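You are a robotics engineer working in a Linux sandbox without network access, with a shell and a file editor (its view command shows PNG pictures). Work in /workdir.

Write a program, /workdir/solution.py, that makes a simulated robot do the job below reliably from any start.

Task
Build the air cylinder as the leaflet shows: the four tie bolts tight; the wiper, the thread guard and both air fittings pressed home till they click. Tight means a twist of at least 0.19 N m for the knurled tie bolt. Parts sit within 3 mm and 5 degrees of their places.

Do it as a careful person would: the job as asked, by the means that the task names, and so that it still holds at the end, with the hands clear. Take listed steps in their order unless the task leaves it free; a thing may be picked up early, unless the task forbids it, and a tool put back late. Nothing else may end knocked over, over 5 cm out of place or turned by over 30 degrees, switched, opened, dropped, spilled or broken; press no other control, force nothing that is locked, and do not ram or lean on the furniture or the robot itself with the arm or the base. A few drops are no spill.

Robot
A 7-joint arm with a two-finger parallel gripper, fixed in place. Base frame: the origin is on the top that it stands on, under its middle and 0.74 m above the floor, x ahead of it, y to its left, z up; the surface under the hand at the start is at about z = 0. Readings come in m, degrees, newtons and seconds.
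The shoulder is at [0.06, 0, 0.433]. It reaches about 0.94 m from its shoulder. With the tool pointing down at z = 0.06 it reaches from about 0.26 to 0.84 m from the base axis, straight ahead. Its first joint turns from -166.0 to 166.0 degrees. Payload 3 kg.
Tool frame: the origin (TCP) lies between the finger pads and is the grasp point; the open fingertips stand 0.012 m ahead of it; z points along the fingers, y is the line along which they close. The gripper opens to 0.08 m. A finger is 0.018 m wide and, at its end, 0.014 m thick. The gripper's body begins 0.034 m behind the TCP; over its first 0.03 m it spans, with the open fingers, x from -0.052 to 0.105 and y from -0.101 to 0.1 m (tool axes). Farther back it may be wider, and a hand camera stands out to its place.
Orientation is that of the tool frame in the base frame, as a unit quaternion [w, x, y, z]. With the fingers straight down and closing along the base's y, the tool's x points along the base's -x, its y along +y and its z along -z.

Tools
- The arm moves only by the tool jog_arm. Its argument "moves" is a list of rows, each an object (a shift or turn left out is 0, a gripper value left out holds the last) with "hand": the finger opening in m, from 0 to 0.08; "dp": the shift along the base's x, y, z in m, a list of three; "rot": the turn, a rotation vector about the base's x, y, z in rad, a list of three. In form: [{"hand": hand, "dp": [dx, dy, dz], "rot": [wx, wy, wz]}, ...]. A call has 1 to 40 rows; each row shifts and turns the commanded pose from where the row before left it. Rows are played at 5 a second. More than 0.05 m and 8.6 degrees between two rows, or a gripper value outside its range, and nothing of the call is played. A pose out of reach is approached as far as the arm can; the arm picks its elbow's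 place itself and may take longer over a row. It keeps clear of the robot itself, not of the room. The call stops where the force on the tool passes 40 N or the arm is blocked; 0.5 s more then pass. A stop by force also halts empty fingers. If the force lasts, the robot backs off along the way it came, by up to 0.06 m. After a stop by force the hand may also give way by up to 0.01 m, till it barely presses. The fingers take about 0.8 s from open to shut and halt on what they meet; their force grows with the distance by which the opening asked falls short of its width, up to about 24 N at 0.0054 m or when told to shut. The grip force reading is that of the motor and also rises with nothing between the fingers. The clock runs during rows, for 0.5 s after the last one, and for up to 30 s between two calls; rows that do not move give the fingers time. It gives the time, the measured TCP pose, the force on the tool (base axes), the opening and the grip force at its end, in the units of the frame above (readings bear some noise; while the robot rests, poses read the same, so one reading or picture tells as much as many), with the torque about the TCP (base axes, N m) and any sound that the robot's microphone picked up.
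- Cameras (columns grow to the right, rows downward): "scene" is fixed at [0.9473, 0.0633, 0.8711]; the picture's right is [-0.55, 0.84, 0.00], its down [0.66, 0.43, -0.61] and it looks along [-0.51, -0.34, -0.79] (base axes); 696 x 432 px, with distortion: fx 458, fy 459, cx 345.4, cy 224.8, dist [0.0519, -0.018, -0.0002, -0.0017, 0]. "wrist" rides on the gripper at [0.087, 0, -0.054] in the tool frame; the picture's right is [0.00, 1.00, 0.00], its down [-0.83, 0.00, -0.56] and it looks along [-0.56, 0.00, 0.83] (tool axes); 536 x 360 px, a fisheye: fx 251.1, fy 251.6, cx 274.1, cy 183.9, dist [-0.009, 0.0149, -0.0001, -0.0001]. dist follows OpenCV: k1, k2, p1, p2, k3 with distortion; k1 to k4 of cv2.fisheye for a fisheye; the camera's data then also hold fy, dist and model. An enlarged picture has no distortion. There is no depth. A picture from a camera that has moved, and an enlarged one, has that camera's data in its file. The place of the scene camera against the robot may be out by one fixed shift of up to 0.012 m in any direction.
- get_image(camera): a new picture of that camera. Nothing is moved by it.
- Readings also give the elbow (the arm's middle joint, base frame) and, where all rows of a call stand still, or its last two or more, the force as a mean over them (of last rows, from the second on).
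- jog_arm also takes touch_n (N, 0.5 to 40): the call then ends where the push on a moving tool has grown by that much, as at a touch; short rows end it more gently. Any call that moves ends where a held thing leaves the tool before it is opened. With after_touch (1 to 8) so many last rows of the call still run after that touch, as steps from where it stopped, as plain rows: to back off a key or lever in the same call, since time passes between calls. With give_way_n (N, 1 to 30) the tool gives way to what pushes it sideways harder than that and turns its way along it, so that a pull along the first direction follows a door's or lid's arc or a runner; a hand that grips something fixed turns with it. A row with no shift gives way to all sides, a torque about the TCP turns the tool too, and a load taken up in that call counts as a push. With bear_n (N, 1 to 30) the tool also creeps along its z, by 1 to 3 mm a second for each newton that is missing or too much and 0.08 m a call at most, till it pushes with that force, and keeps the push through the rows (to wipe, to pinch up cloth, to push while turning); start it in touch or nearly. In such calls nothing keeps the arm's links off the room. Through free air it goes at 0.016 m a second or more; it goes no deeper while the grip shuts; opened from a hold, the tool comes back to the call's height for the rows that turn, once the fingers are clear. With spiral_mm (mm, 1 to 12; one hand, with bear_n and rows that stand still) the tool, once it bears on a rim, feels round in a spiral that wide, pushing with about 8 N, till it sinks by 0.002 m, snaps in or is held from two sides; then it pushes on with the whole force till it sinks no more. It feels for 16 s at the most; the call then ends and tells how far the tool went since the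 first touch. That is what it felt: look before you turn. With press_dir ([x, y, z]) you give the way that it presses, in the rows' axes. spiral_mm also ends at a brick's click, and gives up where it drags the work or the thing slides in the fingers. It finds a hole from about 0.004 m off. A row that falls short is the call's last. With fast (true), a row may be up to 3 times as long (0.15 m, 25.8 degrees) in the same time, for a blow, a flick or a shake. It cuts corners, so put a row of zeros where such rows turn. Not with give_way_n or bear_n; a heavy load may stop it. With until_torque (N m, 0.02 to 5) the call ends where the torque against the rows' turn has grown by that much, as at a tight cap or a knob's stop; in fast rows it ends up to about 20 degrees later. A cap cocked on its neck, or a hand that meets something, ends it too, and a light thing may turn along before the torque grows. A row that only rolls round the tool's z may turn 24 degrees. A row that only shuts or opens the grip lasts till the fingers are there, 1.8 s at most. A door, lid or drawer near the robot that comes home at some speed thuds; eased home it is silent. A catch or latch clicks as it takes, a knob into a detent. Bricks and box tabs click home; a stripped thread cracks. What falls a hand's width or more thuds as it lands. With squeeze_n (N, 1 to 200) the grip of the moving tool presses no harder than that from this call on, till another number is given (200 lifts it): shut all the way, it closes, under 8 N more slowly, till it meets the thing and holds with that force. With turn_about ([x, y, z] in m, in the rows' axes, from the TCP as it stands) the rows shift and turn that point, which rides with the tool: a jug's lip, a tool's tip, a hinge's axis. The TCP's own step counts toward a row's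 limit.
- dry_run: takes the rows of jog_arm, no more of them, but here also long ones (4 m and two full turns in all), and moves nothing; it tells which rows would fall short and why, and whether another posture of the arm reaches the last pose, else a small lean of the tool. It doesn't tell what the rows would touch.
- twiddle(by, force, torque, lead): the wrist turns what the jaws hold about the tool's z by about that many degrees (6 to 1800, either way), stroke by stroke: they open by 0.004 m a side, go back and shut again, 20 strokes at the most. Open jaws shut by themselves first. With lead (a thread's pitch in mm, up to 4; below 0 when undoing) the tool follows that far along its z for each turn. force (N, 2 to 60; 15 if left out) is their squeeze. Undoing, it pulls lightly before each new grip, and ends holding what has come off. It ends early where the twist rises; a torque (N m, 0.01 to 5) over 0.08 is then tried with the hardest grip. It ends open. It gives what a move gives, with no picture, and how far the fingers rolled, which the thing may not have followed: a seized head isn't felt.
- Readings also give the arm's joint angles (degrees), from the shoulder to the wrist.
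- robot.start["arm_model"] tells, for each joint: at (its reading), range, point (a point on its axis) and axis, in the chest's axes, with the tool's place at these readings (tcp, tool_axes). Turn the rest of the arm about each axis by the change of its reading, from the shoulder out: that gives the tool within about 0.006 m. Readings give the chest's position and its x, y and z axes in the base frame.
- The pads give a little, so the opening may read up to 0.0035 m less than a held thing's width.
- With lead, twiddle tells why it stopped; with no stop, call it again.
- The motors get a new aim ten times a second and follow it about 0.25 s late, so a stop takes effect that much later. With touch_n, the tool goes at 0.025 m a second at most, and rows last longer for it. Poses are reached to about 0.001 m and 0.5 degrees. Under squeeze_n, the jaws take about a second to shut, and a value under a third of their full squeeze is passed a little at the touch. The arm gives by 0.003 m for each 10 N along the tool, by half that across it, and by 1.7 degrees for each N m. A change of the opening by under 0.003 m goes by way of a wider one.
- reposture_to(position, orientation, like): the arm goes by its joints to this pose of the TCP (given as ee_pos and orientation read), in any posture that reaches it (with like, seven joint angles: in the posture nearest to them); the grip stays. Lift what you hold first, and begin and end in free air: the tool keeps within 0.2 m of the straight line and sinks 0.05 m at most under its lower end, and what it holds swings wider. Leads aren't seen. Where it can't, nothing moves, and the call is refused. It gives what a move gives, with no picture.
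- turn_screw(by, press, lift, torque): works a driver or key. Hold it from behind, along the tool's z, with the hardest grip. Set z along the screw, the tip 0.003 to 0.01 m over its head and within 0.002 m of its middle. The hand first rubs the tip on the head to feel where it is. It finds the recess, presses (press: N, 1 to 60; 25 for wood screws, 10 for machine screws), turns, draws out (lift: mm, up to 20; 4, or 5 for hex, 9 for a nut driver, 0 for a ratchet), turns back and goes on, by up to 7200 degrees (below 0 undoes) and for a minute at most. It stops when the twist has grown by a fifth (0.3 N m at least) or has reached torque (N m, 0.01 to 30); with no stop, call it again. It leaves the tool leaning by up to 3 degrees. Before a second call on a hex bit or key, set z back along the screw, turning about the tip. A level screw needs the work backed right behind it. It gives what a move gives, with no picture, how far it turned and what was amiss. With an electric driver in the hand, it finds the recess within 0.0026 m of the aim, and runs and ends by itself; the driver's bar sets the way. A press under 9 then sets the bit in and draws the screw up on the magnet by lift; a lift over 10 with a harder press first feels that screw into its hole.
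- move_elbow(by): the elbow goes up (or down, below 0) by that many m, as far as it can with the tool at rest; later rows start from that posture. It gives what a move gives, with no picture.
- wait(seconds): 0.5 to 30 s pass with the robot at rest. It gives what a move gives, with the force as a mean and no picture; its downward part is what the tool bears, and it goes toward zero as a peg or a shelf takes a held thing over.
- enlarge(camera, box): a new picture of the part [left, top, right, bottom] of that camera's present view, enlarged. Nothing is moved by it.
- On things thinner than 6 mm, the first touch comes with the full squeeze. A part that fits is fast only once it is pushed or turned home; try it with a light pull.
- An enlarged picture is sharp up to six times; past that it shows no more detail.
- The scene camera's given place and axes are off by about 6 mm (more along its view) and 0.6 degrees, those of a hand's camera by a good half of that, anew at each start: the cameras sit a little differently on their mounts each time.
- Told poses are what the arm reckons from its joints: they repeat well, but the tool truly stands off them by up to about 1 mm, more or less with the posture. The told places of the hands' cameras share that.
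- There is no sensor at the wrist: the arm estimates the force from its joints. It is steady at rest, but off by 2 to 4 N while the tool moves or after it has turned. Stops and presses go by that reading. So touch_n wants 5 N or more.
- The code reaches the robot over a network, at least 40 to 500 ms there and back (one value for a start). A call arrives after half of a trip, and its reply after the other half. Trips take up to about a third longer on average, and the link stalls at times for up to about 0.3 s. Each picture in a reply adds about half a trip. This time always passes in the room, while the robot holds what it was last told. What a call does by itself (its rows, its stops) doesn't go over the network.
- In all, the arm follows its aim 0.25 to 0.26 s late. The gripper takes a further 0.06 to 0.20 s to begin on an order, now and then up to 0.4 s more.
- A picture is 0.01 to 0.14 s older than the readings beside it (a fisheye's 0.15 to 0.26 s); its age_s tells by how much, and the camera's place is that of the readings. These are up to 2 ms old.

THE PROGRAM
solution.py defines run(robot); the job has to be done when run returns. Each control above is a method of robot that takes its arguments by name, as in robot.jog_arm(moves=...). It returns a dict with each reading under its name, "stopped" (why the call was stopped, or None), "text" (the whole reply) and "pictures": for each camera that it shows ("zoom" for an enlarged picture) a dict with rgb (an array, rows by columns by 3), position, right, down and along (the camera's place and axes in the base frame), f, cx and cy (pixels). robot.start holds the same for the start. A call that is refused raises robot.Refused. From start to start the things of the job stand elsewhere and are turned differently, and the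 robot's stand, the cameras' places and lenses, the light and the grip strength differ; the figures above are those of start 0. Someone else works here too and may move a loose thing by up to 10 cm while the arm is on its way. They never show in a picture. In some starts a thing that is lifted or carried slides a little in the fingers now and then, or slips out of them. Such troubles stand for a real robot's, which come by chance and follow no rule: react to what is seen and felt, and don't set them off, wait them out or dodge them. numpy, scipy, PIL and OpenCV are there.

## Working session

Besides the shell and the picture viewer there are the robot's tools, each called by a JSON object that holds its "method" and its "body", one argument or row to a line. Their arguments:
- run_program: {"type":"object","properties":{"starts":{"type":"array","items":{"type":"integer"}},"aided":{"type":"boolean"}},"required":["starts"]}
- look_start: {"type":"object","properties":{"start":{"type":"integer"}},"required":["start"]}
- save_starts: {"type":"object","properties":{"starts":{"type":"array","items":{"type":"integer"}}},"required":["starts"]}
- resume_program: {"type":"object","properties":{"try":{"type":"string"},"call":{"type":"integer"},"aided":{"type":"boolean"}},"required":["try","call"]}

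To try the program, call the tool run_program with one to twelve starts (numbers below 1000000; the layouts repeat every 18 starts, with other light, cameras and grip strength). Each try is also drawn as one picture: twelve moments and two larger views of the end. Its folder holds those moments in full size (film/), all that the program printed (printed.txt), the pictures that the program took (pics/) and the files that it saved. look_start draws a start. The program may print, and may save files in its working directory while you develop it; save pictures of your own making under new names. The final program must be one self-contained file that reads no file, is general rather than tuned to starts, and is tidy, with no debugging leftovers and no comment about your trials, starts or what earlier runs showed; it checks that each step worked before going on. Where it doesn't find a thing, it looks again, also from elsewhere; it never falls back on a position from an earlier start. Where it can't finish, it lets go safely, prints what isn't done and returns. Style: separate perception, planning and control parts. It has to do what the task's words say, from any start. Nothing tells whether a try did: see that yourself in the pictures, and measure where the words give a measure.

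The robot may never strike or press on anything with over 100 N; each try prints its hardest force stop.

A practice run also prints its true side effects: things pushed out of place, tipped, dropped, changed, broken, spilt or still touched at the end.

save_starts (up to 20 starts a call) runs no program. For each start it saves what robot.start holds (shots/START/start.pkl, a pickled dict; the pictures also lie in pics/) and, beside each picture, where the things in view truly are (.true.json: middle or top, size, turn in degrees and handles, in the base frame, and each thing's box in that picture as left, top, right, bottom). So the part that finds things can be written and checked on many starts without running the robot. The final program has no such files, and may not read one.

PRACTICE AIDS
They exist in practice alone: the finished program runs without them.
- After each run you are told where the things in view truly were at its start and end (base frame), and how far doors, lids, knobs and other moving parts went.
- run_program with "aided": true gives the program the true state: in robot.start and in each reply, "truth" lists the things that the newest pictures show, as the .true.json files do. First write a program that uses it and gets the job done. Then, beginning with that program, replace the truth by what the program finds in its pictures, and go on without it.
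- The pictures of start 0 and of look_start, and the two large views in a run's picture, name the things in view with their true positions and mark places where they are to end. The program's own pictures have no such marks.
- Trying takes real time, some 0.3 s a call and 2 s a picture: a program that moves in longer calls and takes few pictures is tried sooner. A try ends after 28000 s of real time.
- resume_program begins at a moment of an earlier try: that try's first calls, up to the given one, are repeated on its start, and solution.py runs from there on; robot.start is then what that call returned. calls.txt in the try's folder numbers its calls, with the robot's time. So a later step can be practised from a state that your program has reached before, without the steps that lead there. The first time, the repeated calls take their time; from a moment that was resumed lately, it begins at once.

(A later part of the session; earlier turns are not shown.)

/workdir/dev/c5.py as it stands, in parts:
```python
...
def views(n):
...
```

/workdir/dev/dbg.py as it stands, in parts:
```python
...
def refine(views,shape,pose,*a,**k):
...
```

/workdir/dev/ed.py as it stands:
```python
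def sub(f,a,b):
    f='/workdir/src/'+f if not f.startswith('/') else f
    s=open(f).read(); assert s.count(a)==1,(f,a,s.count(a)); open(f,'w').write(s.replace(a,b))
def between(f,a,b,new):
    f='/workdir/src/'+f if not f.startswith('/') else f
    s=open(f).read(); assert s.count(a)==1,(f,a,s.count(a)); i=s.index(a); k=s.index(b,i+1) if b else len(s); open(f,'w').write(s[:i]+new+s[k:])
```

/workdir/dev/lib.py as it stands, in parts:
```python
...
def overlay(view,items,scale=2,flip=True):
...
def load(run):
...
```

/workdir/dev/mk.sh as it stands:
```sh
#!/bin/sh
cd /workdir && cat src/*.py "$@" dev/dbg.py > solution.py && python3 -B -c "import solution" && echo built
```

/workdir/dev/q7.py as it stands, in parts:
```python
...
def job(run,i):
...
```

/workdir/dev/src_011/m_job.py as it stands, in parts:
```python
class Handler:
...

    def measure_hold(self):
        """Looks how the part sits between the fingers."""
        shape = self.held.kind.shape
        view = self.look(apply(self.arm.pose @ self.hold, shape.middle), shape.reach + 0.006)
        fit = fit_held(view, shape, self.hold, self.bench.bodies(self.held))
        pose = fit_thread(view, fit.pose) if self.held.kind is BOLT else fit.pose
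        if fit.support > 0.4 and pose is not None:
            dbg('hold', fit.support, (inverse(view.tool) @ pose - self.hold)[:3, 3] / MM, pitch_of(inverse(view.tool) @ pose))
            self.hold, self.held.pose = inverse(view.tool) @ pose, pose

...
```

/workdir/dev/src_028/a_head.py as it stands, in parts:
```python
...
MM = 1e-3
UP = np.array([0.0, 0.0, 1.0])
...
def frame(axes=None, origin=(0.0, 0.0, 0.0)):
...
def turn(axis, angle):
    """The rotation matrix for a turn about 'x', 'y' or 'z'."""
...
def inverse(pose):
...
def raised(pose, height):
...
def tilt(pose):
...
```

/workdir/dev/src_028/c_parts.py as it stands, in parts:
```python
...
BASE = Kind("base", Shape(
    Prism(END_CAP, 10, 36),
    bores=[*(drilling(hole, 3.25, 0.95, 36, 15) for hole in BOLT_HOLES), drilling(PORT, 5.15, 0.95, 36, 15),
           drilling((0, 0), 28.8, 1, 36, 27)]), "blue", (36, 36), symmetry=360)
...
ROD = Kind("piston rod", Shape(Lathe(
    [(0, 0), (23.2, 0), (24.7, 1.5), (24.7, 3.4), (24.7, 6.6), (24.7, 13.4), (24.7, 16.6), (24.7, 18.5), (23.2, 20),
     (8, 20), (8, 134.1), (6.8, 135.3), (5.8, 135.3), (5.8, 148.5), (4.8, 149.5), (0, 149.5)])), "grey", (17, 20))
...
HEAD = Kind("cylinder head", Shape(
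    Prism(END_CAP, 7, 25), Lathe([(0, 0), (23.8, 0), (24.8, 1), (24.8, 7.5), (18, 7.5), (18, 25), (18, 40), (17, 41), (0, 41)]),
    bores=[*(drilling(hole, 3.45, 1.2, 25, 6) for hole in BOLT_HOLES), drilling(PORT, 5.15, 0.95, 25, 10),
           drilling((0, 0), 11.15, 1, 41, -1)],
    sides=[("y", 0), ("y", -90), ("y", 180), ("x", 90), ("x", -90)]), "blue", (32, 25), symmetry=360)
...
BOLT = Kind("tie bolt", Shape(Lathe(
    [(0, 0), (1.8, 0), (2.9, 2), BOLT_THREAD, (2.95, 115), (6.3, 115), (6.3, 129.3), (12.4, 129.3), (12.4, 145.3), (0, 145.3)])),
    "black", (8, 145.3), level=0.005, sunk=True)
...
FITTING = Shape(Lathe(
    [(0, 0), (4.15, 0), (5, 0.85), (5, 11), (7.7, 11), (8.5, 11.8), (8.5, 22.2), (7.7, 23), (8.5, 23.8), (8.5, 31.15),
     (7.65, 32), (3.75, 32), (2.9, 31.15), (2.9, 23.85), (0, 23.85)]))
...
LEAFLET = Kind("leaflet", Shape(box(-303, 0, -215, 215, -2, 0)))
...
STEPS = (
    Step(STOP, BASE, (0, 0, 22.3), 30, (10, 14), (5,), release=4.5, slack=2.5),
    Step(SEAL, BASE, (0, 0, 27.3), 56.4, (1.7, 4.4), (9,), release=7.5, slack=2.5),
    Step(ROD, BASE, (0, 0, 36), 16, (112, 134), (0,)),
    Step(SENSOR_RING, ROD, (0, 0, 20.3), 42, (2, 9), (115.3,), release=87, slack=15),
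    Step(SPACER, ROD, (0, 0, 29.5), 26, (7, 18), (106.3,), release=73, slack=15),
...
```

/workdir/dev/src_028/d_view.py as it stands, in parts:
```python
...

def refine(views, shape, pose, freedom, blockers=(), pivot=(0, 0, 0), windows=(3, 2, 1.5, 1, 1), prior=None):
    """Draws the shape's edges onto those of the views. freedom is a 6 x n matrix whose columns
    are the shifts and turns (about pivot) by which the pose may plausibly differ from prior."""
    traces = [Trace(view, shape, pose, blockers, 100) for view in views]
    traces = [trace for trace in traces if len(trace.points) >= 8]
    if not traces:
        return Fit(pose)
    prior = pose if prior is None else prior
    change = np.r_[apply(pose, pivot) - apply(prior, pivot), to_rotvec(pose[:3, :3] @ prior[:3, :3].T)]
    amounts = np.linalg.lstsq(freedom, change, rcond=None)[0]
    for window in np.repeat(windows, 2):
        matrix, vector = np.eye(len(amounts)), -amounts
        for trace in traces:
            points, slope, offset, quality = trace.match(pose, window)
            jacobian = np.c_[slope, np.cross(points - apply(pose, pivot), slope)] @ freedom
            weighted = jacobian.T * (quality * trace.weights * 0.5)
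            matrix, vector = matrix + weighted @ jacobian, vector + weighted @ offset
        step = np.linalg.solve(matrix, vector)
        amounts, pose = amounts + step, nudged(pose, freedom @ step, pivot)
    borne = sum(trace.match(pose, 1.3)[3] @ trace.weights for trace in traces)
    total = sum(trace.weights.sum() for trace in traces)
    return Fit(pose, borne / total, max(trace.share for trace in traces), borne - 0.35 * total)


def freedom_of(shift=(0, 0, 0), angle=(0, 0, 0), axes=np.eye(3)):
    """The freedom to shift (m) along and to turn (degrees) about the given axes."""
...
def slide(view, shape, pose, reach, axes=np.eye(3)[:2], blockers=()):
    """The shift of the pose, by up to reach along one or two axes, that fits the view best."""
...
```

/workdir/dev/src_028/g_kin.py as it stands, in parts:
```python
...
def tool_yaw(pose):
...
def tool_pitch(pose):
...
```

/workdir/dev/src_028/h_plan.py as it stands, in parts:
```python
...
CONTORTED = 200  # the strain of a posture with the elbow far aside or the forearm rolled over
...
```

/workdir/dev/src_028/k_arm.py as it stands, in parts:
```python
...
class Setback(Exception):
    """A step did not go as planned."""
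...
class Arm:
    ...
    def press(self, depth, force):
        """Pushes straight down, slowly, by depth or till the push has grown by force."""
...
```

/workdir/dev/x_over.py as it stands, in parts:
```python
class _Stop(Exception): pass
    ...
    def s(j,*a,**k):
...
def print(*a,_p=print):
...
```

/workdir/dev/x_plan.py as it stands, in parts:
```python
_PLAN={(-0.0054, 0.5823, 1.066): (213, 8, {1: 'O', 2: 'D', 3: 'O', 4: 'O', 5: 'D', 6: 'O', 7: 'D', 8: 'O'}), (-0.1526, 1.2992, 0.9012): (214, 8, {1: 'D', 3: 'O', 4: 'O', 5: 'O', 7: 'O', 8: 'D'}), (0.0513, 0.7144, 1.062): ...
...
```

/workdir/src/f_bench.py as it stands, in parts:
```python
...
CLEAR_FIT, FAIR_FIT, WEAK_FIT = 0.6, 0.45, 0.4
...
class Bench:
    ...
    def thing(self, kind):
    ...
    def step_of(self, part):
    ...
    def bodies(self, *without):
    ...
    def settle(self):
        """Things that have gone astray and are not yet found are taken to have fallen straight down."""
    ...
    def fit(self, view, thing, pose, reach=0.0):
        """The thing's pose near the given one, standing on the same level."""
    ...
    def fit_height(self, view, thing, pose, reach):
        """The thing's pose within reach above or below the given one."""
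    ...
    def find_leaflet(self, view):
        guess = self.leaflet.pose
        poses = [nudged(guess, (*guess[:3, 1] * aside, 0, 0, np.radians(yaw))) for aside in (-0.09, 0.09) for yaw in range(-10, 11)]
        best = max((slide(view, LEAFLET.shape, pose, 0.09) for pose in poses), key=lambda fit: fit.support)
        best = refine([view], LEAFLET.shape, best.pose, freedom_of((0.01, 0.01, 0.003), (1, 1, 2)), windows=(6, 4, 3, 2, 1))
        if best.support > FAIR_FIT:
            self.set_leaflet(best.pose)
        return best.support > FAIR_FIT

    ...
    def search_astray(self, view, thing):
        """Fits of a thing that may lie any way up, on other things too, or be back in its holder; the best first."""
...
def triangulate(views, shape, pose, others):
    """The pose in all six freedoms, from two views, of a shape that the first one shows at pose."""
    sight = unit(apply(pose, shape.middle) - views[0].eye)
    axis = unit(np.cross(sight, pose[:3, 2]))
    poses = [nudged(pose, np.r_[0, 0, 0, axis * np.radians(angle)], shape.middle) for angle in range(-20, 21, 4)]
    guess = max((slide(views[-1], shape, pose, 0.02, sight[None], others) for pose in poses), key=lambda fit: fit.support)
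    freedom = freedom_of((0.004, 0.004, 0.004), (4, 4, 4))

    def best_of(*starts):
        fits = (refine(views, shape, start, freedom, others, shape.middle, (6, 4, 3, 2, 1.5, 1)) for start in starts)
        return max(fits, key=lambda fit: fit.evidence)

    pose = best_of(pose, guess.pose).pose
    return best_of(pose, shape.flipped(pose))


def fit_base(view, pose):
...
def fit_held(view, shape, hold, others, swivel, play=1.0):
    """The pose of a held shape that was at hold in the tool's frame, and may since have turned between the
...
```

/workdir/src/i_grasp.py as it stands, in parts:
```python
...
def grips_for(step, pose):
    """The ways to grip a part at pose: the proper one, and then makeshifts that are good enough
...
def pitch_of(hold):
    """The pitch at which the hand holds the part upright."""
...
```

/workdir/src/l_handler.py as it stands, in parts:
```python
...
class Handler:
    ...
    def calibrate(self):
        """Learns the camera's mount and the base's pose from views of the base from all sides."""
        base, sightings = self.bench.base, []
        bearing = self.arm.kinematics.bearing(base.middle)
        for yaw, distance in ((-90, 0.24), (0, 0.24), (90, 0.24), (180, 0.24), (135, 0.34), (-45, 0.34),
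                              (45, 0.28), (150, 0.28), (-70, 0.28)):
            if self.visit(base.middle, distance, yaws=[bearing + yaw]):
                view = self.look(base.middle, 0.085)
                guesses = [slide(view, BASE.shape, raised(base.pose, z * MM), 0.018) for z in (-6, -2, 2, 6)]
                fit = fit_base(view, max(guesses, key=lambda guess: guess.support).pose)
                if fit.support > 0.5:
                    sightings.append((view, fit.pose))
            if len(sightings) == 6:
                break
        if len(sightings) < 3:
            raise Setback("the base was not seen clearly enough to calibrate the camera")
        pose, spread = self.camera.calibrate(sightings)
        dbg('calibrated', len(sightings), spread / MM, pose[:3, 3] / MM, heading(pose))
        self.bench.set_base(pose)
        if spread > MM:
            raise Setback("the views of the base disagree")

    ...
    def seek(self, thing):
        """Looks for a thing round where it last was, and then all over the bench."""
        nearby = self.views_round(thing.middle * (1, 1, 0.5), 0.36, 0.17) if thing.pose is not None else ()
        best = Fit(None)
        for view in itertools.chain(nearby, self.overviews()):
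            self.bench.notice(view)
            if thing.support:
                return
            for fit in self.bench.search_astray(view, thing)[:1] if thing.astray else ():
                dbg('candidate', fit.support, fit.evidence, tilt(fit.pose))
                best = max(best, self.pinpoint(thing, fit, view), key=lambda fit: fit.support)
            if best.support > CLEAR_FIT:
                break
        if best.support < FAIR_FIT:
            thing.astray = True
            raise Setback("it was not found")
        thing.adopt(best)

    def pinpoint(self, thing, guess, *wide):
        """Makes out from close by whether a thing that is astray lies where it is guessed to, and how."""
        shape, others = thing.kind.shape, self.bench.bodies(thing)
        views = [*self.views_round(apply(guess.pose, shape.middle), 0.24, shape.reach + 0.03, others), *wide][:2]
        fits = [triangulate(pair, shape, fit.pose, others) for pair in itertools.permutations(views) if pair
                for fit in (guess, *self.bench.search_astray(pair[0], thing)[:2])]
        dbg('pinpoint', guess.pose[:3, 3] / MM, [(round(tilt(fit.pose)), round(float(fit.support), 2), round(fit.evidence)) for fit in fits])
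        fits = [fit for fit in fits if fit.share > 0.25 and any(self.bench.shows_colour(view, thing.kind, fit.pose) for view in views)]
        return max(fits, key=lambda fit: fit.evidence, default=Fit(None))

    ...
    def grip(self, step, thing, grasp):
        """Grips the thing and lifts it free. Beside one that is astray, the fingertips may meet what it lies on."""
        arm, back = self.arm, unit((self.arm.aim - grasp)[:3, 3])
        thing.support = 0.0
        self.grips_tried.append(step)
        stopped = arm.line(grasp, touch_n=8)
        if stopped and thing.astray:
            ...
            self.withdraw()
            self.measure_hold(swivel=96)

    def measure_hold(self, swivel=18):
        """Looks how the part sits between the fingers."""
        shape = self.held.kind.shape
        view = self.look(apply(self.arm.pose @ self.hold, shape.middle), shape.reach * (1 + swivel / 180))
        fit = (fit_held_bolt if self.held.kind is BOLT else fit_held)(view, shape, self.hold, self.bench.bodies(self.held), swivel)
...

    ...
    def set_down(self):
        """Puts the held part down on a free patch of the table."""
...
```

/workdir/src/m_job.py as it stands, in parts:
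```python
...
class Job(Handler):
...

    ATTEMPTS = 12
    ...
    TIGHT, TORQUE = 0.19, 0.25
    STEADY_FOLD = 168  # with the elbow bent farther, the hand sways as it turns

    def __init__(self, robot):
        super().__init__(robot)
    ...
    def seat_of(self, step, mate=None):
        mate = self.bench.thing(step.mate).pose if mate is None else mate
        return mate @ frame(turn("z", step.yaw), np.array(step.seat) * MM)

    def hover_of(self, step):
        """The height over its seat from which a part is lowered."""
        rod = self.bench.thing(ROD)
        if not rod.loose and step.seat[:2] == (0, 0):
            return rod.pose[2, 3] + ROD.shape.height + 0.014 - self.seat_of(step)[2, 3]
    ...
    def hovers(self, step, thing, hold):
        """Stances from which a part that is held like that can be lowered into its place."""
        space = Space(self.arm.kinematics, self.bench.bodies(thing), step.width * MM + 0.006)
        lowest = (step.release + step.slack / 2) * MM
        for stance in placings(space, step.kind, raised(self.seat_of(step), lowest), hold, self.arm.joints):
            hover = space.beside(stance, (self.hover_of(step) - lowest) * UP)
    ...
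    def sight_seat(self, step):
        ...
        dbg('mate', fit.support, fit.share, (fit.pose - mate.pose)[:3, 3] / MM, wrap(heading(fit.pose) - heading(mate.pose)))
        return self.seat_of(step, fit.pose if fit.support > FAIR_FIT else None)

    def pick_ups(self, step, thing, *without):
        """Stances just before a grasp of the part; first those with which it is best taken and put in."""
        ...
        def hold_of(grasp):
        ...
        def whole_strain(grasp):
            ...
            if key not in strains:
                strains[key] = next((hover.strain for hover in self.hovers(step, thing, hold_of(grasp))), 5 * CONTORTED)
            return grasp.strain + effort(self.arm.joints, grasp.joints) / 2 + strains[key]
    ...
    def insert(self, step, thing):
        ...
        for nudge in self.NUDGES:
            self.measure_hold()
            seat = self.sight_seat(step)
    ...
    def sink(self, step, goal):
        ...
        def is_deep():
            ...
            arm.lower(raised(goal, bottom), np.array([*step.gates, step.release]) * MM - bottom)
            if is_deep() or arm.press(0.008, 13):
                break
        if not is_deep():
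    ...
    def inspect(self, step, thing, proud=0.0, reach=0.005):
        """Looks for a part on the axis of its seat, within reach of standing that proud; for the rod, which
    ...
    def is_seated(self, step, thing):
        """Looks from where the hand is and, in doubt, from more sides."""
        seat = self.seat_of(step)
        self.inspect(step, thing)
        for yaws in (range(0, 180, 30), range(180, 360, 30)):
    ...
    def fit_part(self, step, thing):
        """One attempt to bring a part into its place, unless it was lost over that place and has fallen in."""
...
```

```bash
cd /workdir/dev && grep -h "ROD" /tmp/a0 /tmp/a1; cat > r4.py <<'E'
exec(open('/workdir/dev/q7.py').read().split("if __name__")[0])
D,view=load('030_start213')
ims=[]
for n in (200,203):
    v=view(n); F=[f for f in D['fits'] if f[0]==n]; h=inverse(v.tool)@F[0][2]
    R=[]; r0=lib.refine
    def rr(*a,**k):
        f=r0(*a,**k); R.append(f); return f
    lib.refine=rr
    f=fit_held(v,ROD.shape,h,[],96); lib.refine=r0
    print(n,round(pitch_of(h)),sorted((round(pitch_of(inverse(v.tool)@g.pose)),round(float(g.support),2),round(g.evidence)) for g in R))
    ims.append(cv2.resize(overlay(v,[(ROD.shape,f.pose)],1),(500,500)))
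cv2.imwrite('/workdir/pics/a.png',np.hstack(ims))
E
python3 r4.py
```

```text
020_start132 118 ROD prior -10 old 0.61@-9.546 next 0.78@-9.579 new 0.63 -9.5 0.9
022_start144 190 ROD prior -87 old 0.50@-79.79 next - new 0.48 -87.2 0.7
022_start144 218 ROD prior 0 old 0.77@0.3793 next 0.74@0.3257 new 0.78 0.4 1.0
022_start148 120 ROD prior 0 old 0.75@0.3731 next 0.74@0.5679 new 0.76 0.4 1.0
022_start153 167 ROD prior 66 old 0.60@0.7917 next 0.68@-7.229 new 0.61 0.1 1.0
024_start168 129 ROD prior -10 old 0.60@-9.982 next 0.75@-9.919 new 0.6 -10.0 1.2
022_start147 144 ROD prior 88 old 0.68@87.591 next - new 0.68 87.6 1.0
022_start147 172 ROD prior 0 old 0.79@0.2245 next 0.77@0.2127 new 0.78 0.3 1.1
022_start157 120 ROD prior 64 old 0.65@-17.44 next 0.60@-18.71 new 0.73 -24.3 0.8
030_start213 200 ROD prior -104 old 0.68@-55.56 next 0.70@-54.70 new 0.69 -55.6 0.8
030_start219 332 ROD prior 61 old 0.62@-8.536 next 0.60@-15.51 new 0.7 -12.2 0.9
200 -104 [(-175, 0.3, -5), (-169, 0.29, -5), (-163, 0.28, -7), (-159, 0.29, -6), (-152, 0.15, -21), (-147, 0.17, -20), (-142, 0.21, -21), (-134, 0.16, -27), (-131, 0.21, -22), (-122, 0.18, -28), (-115, 0.15, -42), (-107, 0.16, -43), (-104, 0.15, -47), (-103, 0.18, -42), (-100, 0.23, -29), (-98, 0.15, -61), (-93, 0.22, -43), (-85, 0.26, -28), (-76, 0.31, -13), (-73, 0.38, 10), (-68, 0.36, 3), (-58, 0.34, -3), (-56, 0.69, 40), (-55, 0.3, -13), (-50, 0.48, 53), (-37, 0.31, -18), (-34, 0.2, -60), (-23, 0.32, -11), (-20, 0.29, -23), (-14, 0.28, -28), (-7, 0.19, -66), (162, 0.33, -2), (168, 0.29, -5), (174, 0.24, -9), (179, 0.3, -4)]
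203 -55 [(-151, 0.29, -6), (-145, 0.28, -7), (-138, 0.23, -14), (-136, 0.24, -13), (-128, 0.2, -20), (-120, 0.21, -19), (-112, 0.24, -19), (-107, 0.2, -28), (-104, 0.2, -31), (-93, 0.22, -33), (-92, 0.24, -27), (-84, 0.23, -33), (-78, 0.29, -18), (-76, 0.32, -11), (-64, 0.44, 34), (-62, 0.26, -12), (-55, 0.16, -24), (-55, 0.68, 86), (-52, 0.49, 39), (-51, 0.24, -14), (-37, 0.3, -23), (-37, 0.38, 9), (-28, 0.65, 137), (-25, 0.77, 185), (-24, 0.67, 143), (-13, 0.25, -46), (-8, 0.17, -81), (0, 0.12, -101), (2, 0.13, -93), (11, 0.14, -56), (12, 0.15, -65), (19, 0.12, -52), (24, 0.11, -47), (32, 0.11, -39), (44, 0.17, -27)]
```

View /workdir/pics/a.png

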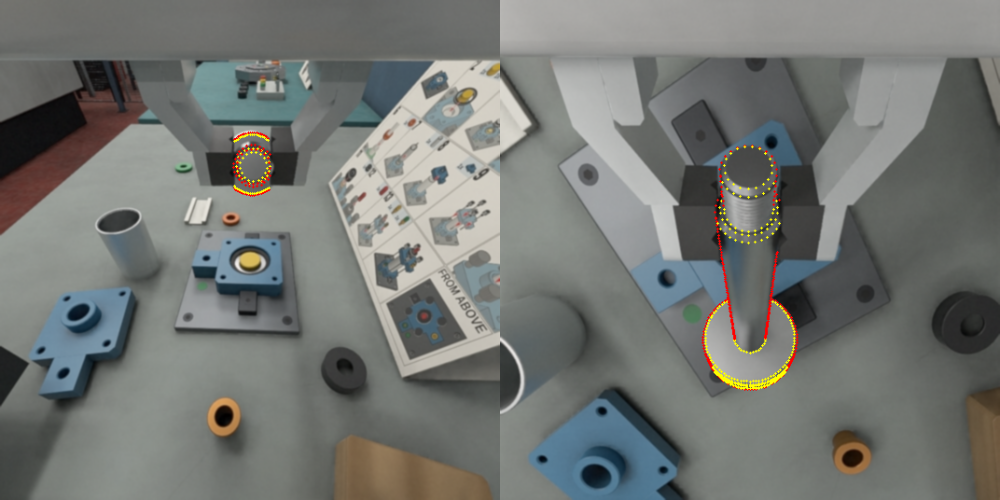

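```bash
cd /workdir/dev && cat > e1.py <<'E'
from ed import *
sub('l_handler.py',"self.measure_hold(swivel=96)","self.measure_hold()")
sub('l_handler.py','''    def measure_hold(self, swivel=18):
        """Looks how the part sits between the fingers."""
        shape = self.held.kind.shape
''','''    def measure_hold(self):
        """Looks how the part sits between the fingers; one that was not picked up upright may swing far round."""
        shape, swivel = self.held.kind.shape, 96 if self.held.astray else 18
''')
sub('m_job.py','''        """Stances from which a part that is held like that can be lowered into its place."""
''','''        """Stances from which a part that is held like that can be lowered into its place."""
        if step.kind is BOLT and not self.THREAD_IN_SIGHT[0] < pitch_of(hold) < self.THREAD_IN_SIGHT[1]:
            return
''')
sub('m_job.py','''the hand sways as it turns
''','''the hand sways as it turns
    THREAD_IN_SIGHT = -35, 55  # the pitches of the hand at which its camera sees the tip of a bolt that it holds upright
''')
sub('m_job.py',"hold_of(grasp))), 5 * CONTORTED)","hold_of(grasp))), 5 * CONTORTED + 2 * key[0])")
sub('m_job.py','''            if is_deep() or arm.press(0.008, 13):
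''','''            on_loose_head = step.kind is BOLT and (arm.pose - goal)[2, 3] > (step.gates[0] - 4) * MM
            if is_deep() or on_loose_head or arm.press(0.008, 13):
''')
sub('m_job.py','''        return self.seat_of(step, fit.pose if fit.support > FAIR_FIT else None)
''','''        if mate.kind is HEAD and self.bench.thing(BOLT).loose and fit.share > 0.5 and fit.support < 0.35:
            mate.support, mate.loose, mate.astray = 0.0, True, True
            raise Setback("the head is no longer in its place")
        return self.seat_of(step, fit.pose if fit.support > FAIR_FIT else None)
''')
sub('m_job.py','''        seat = self.seat_of(step)
        lost_there''','''        mate = self.bench.thing(step.mate)
        if mate.loose:
            if self.held not in (None, mate):
                self.set_down()
            self.fit_part(self.bench.step_of(mate), mate)
        seat = self.seat_of(step)
        lost_there''')
E
python3 e1.py; grep -n "settle" ../src/*.py; sed -n '/^def mock\|^class/p' mock*.py | head; cat mockall.sh
```

```text
../src/f_bench.py:64:    def settle(self):
../src/m_job.py:310:                self.bench.settle()
class Robot:
class V:
#!/bin/sh
cd /workdir; export OMP_NUM_THREADS=1
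echo ${@:-6 2 4 0 1 3 5 7 8 9 10 11 12 13 14 15 16 17} | tr ' ' '\n' | xargs -P2 -I@ sh -c 'timeout 400 python3 -u dev/mock.py @ 2>&1 | uniq | tail -12'
```

```bash
cd /workdir/dev && cat > e1.py <<'E'
from ed import *
between('f_bench.py',"    def fit_height(","    def keep_track",
'''    def fit_height(self, view, thing, pose, reach):
        """The thing's pose within reach above or below the given one; turned any way, if it has gone astray."""
        shape, others, axes = thing.kind.shape, self.bodies(thing), np.array([UP, view.tool[:3, 1] * MM / reach])
        yaws = range(0, 360, 2) if thing.kind.symmetry and thing.astray else [0]
        guess = max((slide(view, shape, pose @ frame(turn("z", yaw)), reach, axes, others) for yaw in yaws), key=lambda fit: fit.support)
        freedom = freedom_of((0.0002, 0.0002, 0.003), (0, 0, 1 if thing.kind.symmetry else 0))
        return refine([view], shape, guess.pose, freedom, others, prior=frame(guess.pose[:3, :3], pose[:3, 3]))

''')
E
python3 e1.py; for r in 214 226; do grep -n -B1 "^    mate 0.[0-3]" ../runs/030_start$r/log.txt | head -8 | cut -c1-150; done
```

```text
687-545 enlarge box=[206, 86, 348, 228]
688:    mate 0.25793173482629217 0.8649885583524027 [ 0.87 -0.75  0.34] -1.7002873978187267
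--
803-636 enlarge box=[163, 0, 345, 182]
804:    mate 0.08297878092800992 0.5740740740740741 [ 0.1   0.88 -0.54] -1.3404204815174694
396-315 enlarge box=[224, 71, 368, 215]
397:    mate 0.2148215160313233 0.875140607424072 [-0.25 -1.12  0.09] 0.8611051016364968
--
411-324 enlarge box=[223, 70, 367, 214]
412:    mate 0.22704092525513786 0.8807649043869517 [-0.58 -0.76  0.48] 1.3905992115386425
--
438-344 enlarge box=[230, 0, 386, 156]
439:    mate 0.22167778612415687 0.8723897911832946 [-0.31 -0.52  0.92] 1.470588315478011
```

```bash
cd /workdir/dev && cat > r4.py <<'E'
exec(open('/workdir/dev/q7.py').read().split("if __name__")[0])
lib.dbg=lambda *a: print('   ',*a)
ims=[]
for run,n in (('030_start214',545),('030_start226',315)):
    j=job(run,8); D,view=load(run); t=j.bench.parts[7]; t.support,t.astray,t.loose=0,True,True; j.bench.settle()
    v=view(n); j.look=lambda *a: v; t0=time.time()
    print(j.inspect(STEPS[7],t), j.inspect(STEPS[7],t,.008,.012),time.time()-t0)
    ims.append(cv2.resize(overlay(v,[t.body],1),(500,500)))
    for g in grips_for(STEPS[7],t.pose): print([(round(tool_yaw(s.pose)),round(tool_pitch(s.pose))) for s in itertools.islice(j.pick_ups(g,t),3)])
run='030_start223'; j=job(run,15); D,view=load(run); t=j.bench.parts[15]; t.support,t.astray=0,True
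print([round(tilt(r)) for r in FITTING.rests])
for n in (582,585):
    v=view(n); F=j.bench.search_astray(v,t); print([(round(f.support,2),round(tilt(f.pose)),f.pose[:3,3]) for f in F])
    ims.append(cv2.resize(overlay(v,[(FITTING,f.pose) for f in F[:1]],1),(500,500)))
cv2.imwrite('/workdir/pics/a.png',np.vstack([np.hstack(ims[:2]),np.hstack(ims[2:])]))
E
python3 r4.py
```

```text
    seated 0.7237538228445664 0.9491329479768786 [ 0.47 -0.06 -0.22] 114.58154055157641 -6.336290776631898
    seated 0.723954817345753 0.9491329479768786 [ 0.47 -0.07 -0.21] 114.59487369499617 -6.3362979605220175
-0.0002184594484235941 -0.00020512630500382767 34.63722038269043
[(174, 0), (-6, 0), (174, 29)]
[(-96, -90), (84, 90), (-96, -56)]
    seated 0.7467976048337357 0.9476744186046512 [ 0.15 -0.68  0.06] 114.85899251058049 -25.342717783147094
    seated 0.7471619921561907 0.9476744186046512 [ 0.15 -0.68  0.07] 114.87123113643601 -25.341690415373023
5.899251058048838e-05 7.123113643600631e-05 29.982665300369263
[(110, 0), (-70, 0), (110, 10)]
[(20, 10), (20, 18), (-160, -20)]
[0, 90, 180]
[]
[]
```

View /workdir/pics/a.png

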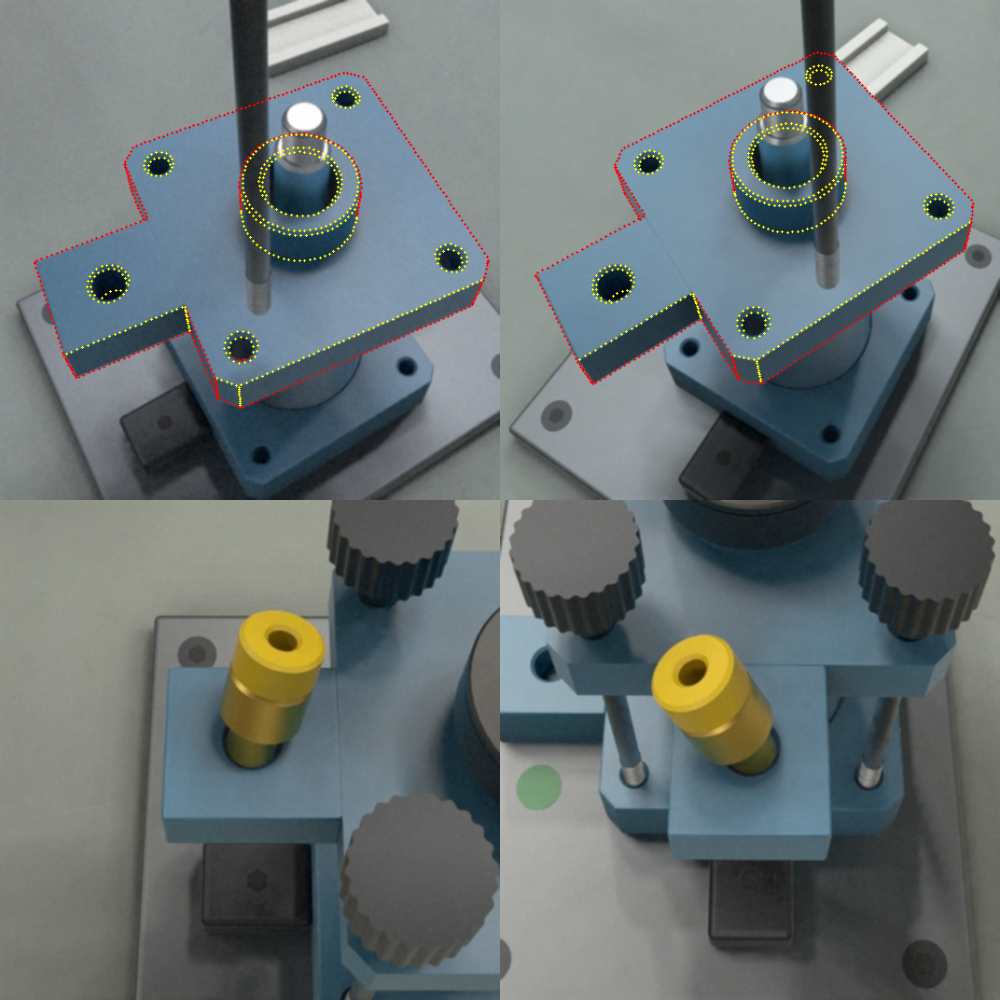

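```bash
cd /workdir/dev && cat > e1.py <<'E'
from ed import *
between('f_bench.py',"    def fit_height(","    def keep_track",
'''    def fit_height(self, view, thing, pose, reach):
        """The thing's pose within reach above or below the given one; failing that, turned about its axis."""
        shape, others, axes = thing.kind.shape, self.bodies(thing), np.array([UP, view.tool[:3, 1] * MM / reach])
        guess = slide(view, shape, pose, reach, axes, others)
        if thing.kind.symmetry and guess.support < FAIR_FIT:
            guess = best_supported(slide(view, shape, pose @ frame(turn("z", yaw)), reach, axes, others) for yaw in range(0, 360, 2))
        freedom = freedom_of((0.0002, 0.0002, 0.003), (0, 0, 1 if thing.kind.symmetry else 0))
        return refine([view], shape, guess.pose, freedom, others, prior=frame(guess.pose[:3, :3], pose[:3, 3]))

    def fit_aslant(self, view, thing, pose):
        """The thing's pose as one view shows it, if it is near the given one but leans."""
        leans = [frame(turn("z", yaw) @ turn("y", lean) @ turn("z", -yaw)) for lean in (10, 20, 30) for yaw in range(0, 360, 20)]
        return best_supported(slide(view, thing.kind.shape, pose @ lean, 0.01, view.pose[:3, :2].T, self.bodies(thing)) for lean in leans)

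''')
sub('d_view.py','''def refine(views''','''def best_supported(fits):
    return max(fits, key=lambda fit: fit.support)


def refine(views''')
sub('f_bench.py',"max((slide(view, LEAFLET.shape, pose, 0.09) for pose in poses), key=lambda fit: fit.support)","best_supported(slide(view, LEAFLET.shape, pose, 0.09) for pose in poses)")
sub('f_bench.py',"max((slide(views[-1], shape, pose, 0.02, sight[None], others) for pose in poses), key=lambda fit: fit.support)","best_supported(slide(views[-1], shape, pose, 0.02, sight[None], others) for pose in poses)")
sub('l_handler.py','''                guesses = [slide(view, BASE.shape, raised(base.pose, z * MM), 0.018) for z in (-6, -2, 2, 6)]
                fit = fit_base(view, max(guesses, key=lambda guess: guess.support).pose)
''','''                guess = best_supported(slide(view, BASE.shape, raised(base.pose, z * MM), 0.018) for z in (-6, -2, 2, 6))
                fit = fit_base(view, guess.pose)
''')
sub('l_handler.py',"max(best, self.pinpoint(thing, fit, view), key=lambda fit: fit.support)","best_supported([best, self.pinpoint(thing, fit, view)])")
sub('l_handler.py',"for fit in (guess, *self","for fit in (guess, self.bench.fit_aslant(pair[0], thing, guess.pose), *self")
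E
python3 e1.py; python3 r2.py 2>&1 | cut -c1-260; grep -h "seated" ../runs/02[67]*/log.txt | head -0
```

```text
    pinpoint [269.51 511.1    9.74] [(180, 0.8, 121), (180, 0.8, 120), (180, 0.8, 121), (0, 0.8, 121), (180, 0.8, 119), (0, 0.79, 119)]
030_start217 0 6.4 0.8024794314289246 0.8292682926829268 (array([269.52, 510.98,  17.02]), 179.82809121303612)
  shove 4.1 3.9 [-35.36  35.36   0.  ] 48 [(90, 0, [267.0, 514.0, 66.0], 326), (-90, 0, [267.0, 514.0, 66.0], 334), (105, 0, [267.0, 514.0, 66.0], 364)]
  route True lift [0. 0. 8.]
    pinpoint [431.15 -35.15 151.8 ] [(11, 0.15, -60), (11, 0.22, -39), (88, 0.65, 90), (10, 0.18, -74), (14, 0.23, -37), (93, 0.42, 5), (91, 0.79, 48)]
030_start221 13 12.3 0.6537193513763605 0.6726726726726727 (array([447.27, -71.14,  56.23]), 87.85588574345016)
  shove 1.8 1.9 [ 35.36 -35.36   0.  ] 0 []
  route False lift [0. 0. 8.]
    pinpoint [ 464.87 -264.23   32.5 ] [(3, 0.2, -65), (29, 0.13, -68), (91, 0.77, 224), (90, 0.58, 117), (4, 0.23, -54), (29, 0.13, -74), (91, 0.78, 229), (91, 0.56, 104)]
030_start225 11 20.5 0.7802308009933887 1.0 (array([ 523.37, -283.33,   13.43]), 90.58606992477347)
  shove 1.4 3.8 [50.  0.  0.] 27 [(150, 25, [550.0, -222.0, 70.0], 226), (165, 25, [550.0, -223.0, 70.0], 227), (135, 25, [550.0, -222.0, 70.0], 229)]
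  route True lift [0. 0. 8.]
    pinpoint [329.96 380.14  38.  ] [(12, 0.25, -67), (17, 0.29, -47), (90, 0.69, 331), (12, 0.25, -69), (20, 0.28, -50)]
030_start213 2 17.9 0.6893328775378162 1.0 (array([329.54, 373.28,  44.  ]), 89.91956315057855)
  grip (90, 108) 0.0 4.0 [(-113, 0), (67, -10), (-113, 10)]
  grip (62, 80) 0.0 4.0 [(-113, 0), (-113, 10), (-113, -10)]
  grip (34, 52) 0.0 4.0 [(-113, 10), (-113, 18), (-113, 0)]
  shove 12.9 8.6 [-43.3 -25.    0. ] 174 [(45, 0, [346.0, 338.0, 106.0], 30), (30, 0, [346.0, 338.0, 106.0], 30), (60, 0, [346.0, 338.0, 106.0], 30)]
  route True lift [0. 0. 8.]
    pinpoint [331.21 218.79 130.8 ] [(14, 0.28, -16), (26, 0.81, 178), (13, 0.25, -31), (26, 0.82, 179)]
030_start223 15 8.2 0.815783951136705 0.986013986013986 (array([325.56, 221.02, 151.05]), 25.959986456577706)
  grip (17, 32) 0.0 0.0 [(-64, 19), (116, -21), (150, 0)]
  shove 12.9 2.3 [ 48.3  -12.94   0.  ] 22 [(-120, 0, [328.0, 221.0, 211.0], 266), (60, 0, [328.0, 221.0, 211.0], 265), (75, 0, [328.0, 221.0, 211.0], 282)]
  route True lift [0. 0. 8.]
    pinpoint [313.99 296.2   32.5 ] [(3, 0.5, 65), (29, 0.25, -19), (74, 0.48, 34), (104, 0.51, 42), (5, 0.66, 134), (33, 0.33, -8), (92, 0.54, 58), (93, 0.54, 45)]
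030_start214 8 17.3 0.6593177983253664 0.868421052631579 (array([313.55, 294.37, 108.44]), 5.281720035752888)
  grip (132.5, 145) 0.0 0.0 [(160, 0), (150, 0), (170, 0)]
  shove 15.9 1.9 [50.  0.  0.] 0 []
  route False lift [  0.96  10.24 111.22]
    pinpoint [502.18 -11.95  32.5 ] [(3, 0.58, 93), (5, 0.27, -37), (91, 0.49, 43), (91, 0.49, 42), (3, 0.59, 98), (16, 0.26, -37)]
030_start226 8 18.3 0.5916432721313946 0.85546875 (array([504.13, -11.57, 107.93]), 3.3034240141801168)
  grip (132.5, 145) 0.0 0.0 [(120, 0), (130, 0), (110, 0)]
  shove 14.2 1.8 [ 35.36 -35.36   0.  ] 0 []
  route False lift [  0.36  -6.47 112.21]
    pinpoint [453.75  35.79  32.5 ] [(16, 0.15, -92), (30, 0.21, -48), (88, 0.39, 10), (17, 0.18, -59), (24, 0.17, -60), (101, 0.32, -11)]
030_start226 10 22.4 0.38561722886103944 0.5221518987341772 (array([446.21, -40.36,  -6.4 ]), 88.27786016669688)
```

```bash
cd /workdir && python3 dev/smoke.py 2>&1 | tail -5; timeout 540 dev/mockall.sh 6 2 4 0 2>&1 | cut -c1-250
```

```text
[0.88, 0.84, 0.76, 0.88, 0.82, 0.88, 0.73, 0.8, 0.71, 0.87, 0.79, 0.75, 0.81, 0.8, 0.9, 0.86, 0.82]
False 0.5660349176745822 1.347488283576034 [0, 0, 0]
2 0!! 0!! 0!! 0!! 0!! 0!! -52!! -48!! 0!! 0!! -10!! 0!! 0fff!!!!!!!v!!!!!!v!v!! [(164, 0), (162, 1), (142, 152), (155, 0)] 10!! 0!! 0!! -57!! calls 345 cpu 132
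6 0!! 0!! 10!! -10!! -10!! -10!! -56!! -10!v!v 0!! 0!! 18!!v! 0!! 18fffffff!!!!!!!!!!!!!!!! [(166, -1), (140, -153), (148, 150), (160, 0)] 0!! 10!! 0!! -45!! calls 343 cpu 201
4 0!! 0!! 0!! 0!! 0!! 18!! -56!! 0!! 0!! 0!! 0!! 0!! 0!!!!!!!!!!!!!!!! [(144, 0), (141, 0), (152, 0), (134, 0)] 25!v! 0!! 0!! -57!! calls 342 cpu 127
0 0!! 0!! 0!! 0!! 0!! 0!! -56!! 0!! 0!! 0!! 0!! 0!! 0!!!!!!!!!!!!!!!! [(137, -1), (136, 0), (147, 1), (128, 0)] 0!! -10!! 0!! -57!! calls 339 cpu 137
```

```bash
cd /workdir && dev/mk.sh && cat dev/x_plan.py dev/x_over.py >> solution.py && python3 -B -c "import solution; print(list(solution._PLAN.values()))"
```

```text
built
[(213, 8, {1: 'O', 2: 'D', 3: 'O', 4: 'O', 5: 'D', 6: 'O', 7: 'D', 8: 'O'}), (214, 8, {1: 'D', 3: 'O', 4: 'O', 5: 'O', 7: 'O', 8: 'D'}), (217, 7, {0: 'O', 1: 'O', 3: 'D', 4: 'O', 5: 'O', 6: 'D', 7: 'O'}), (218, 7, {0: 'O', 1: 'O', 2: 'O', 3: 'O', 4: 'D', 6: 'O', 7: 'D'}), (219, 7, {0: 'O', 1: 'D', 2: 'O', 4: 'O', 5: 'O', 6: 'O'}), (220, 8, {0: 'O', 1: 'O', 3: 'O', 5: 'O', 6: 'D', 7: 'O', 8: 'O'}), (221, 16, {8: 'O', 10: 'O', 12: 'O', 13: 'O', 14: 'O', 15: 'O', 16: 'O'}), (222, 16, {9: 'D', 12: 'D', 13: 'O', 14: 'O', 15: 'O', 16: 'O'}), (223, 16, {10: 'D', 11: 'O', 12: 'O', 13: 'D', 14: 'O', 15: 'D', 16: 'O'}), (224, 16, {8: 'O', 11: 'D', 12: 'O', 13: 'O', 14: 'D', 15: 'O', 16: 'D'}), (225, 16, {9: 'O', 11: 'O', 12: 'O', 13: 'O', 14: 'O', 15: 'O', 16: 'O'}), (226, 16, {8: 'D', 10: 'O', 12: 'D', 13: 'D', 14: 'O', 15: 'O', 16: 'D'})]
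```

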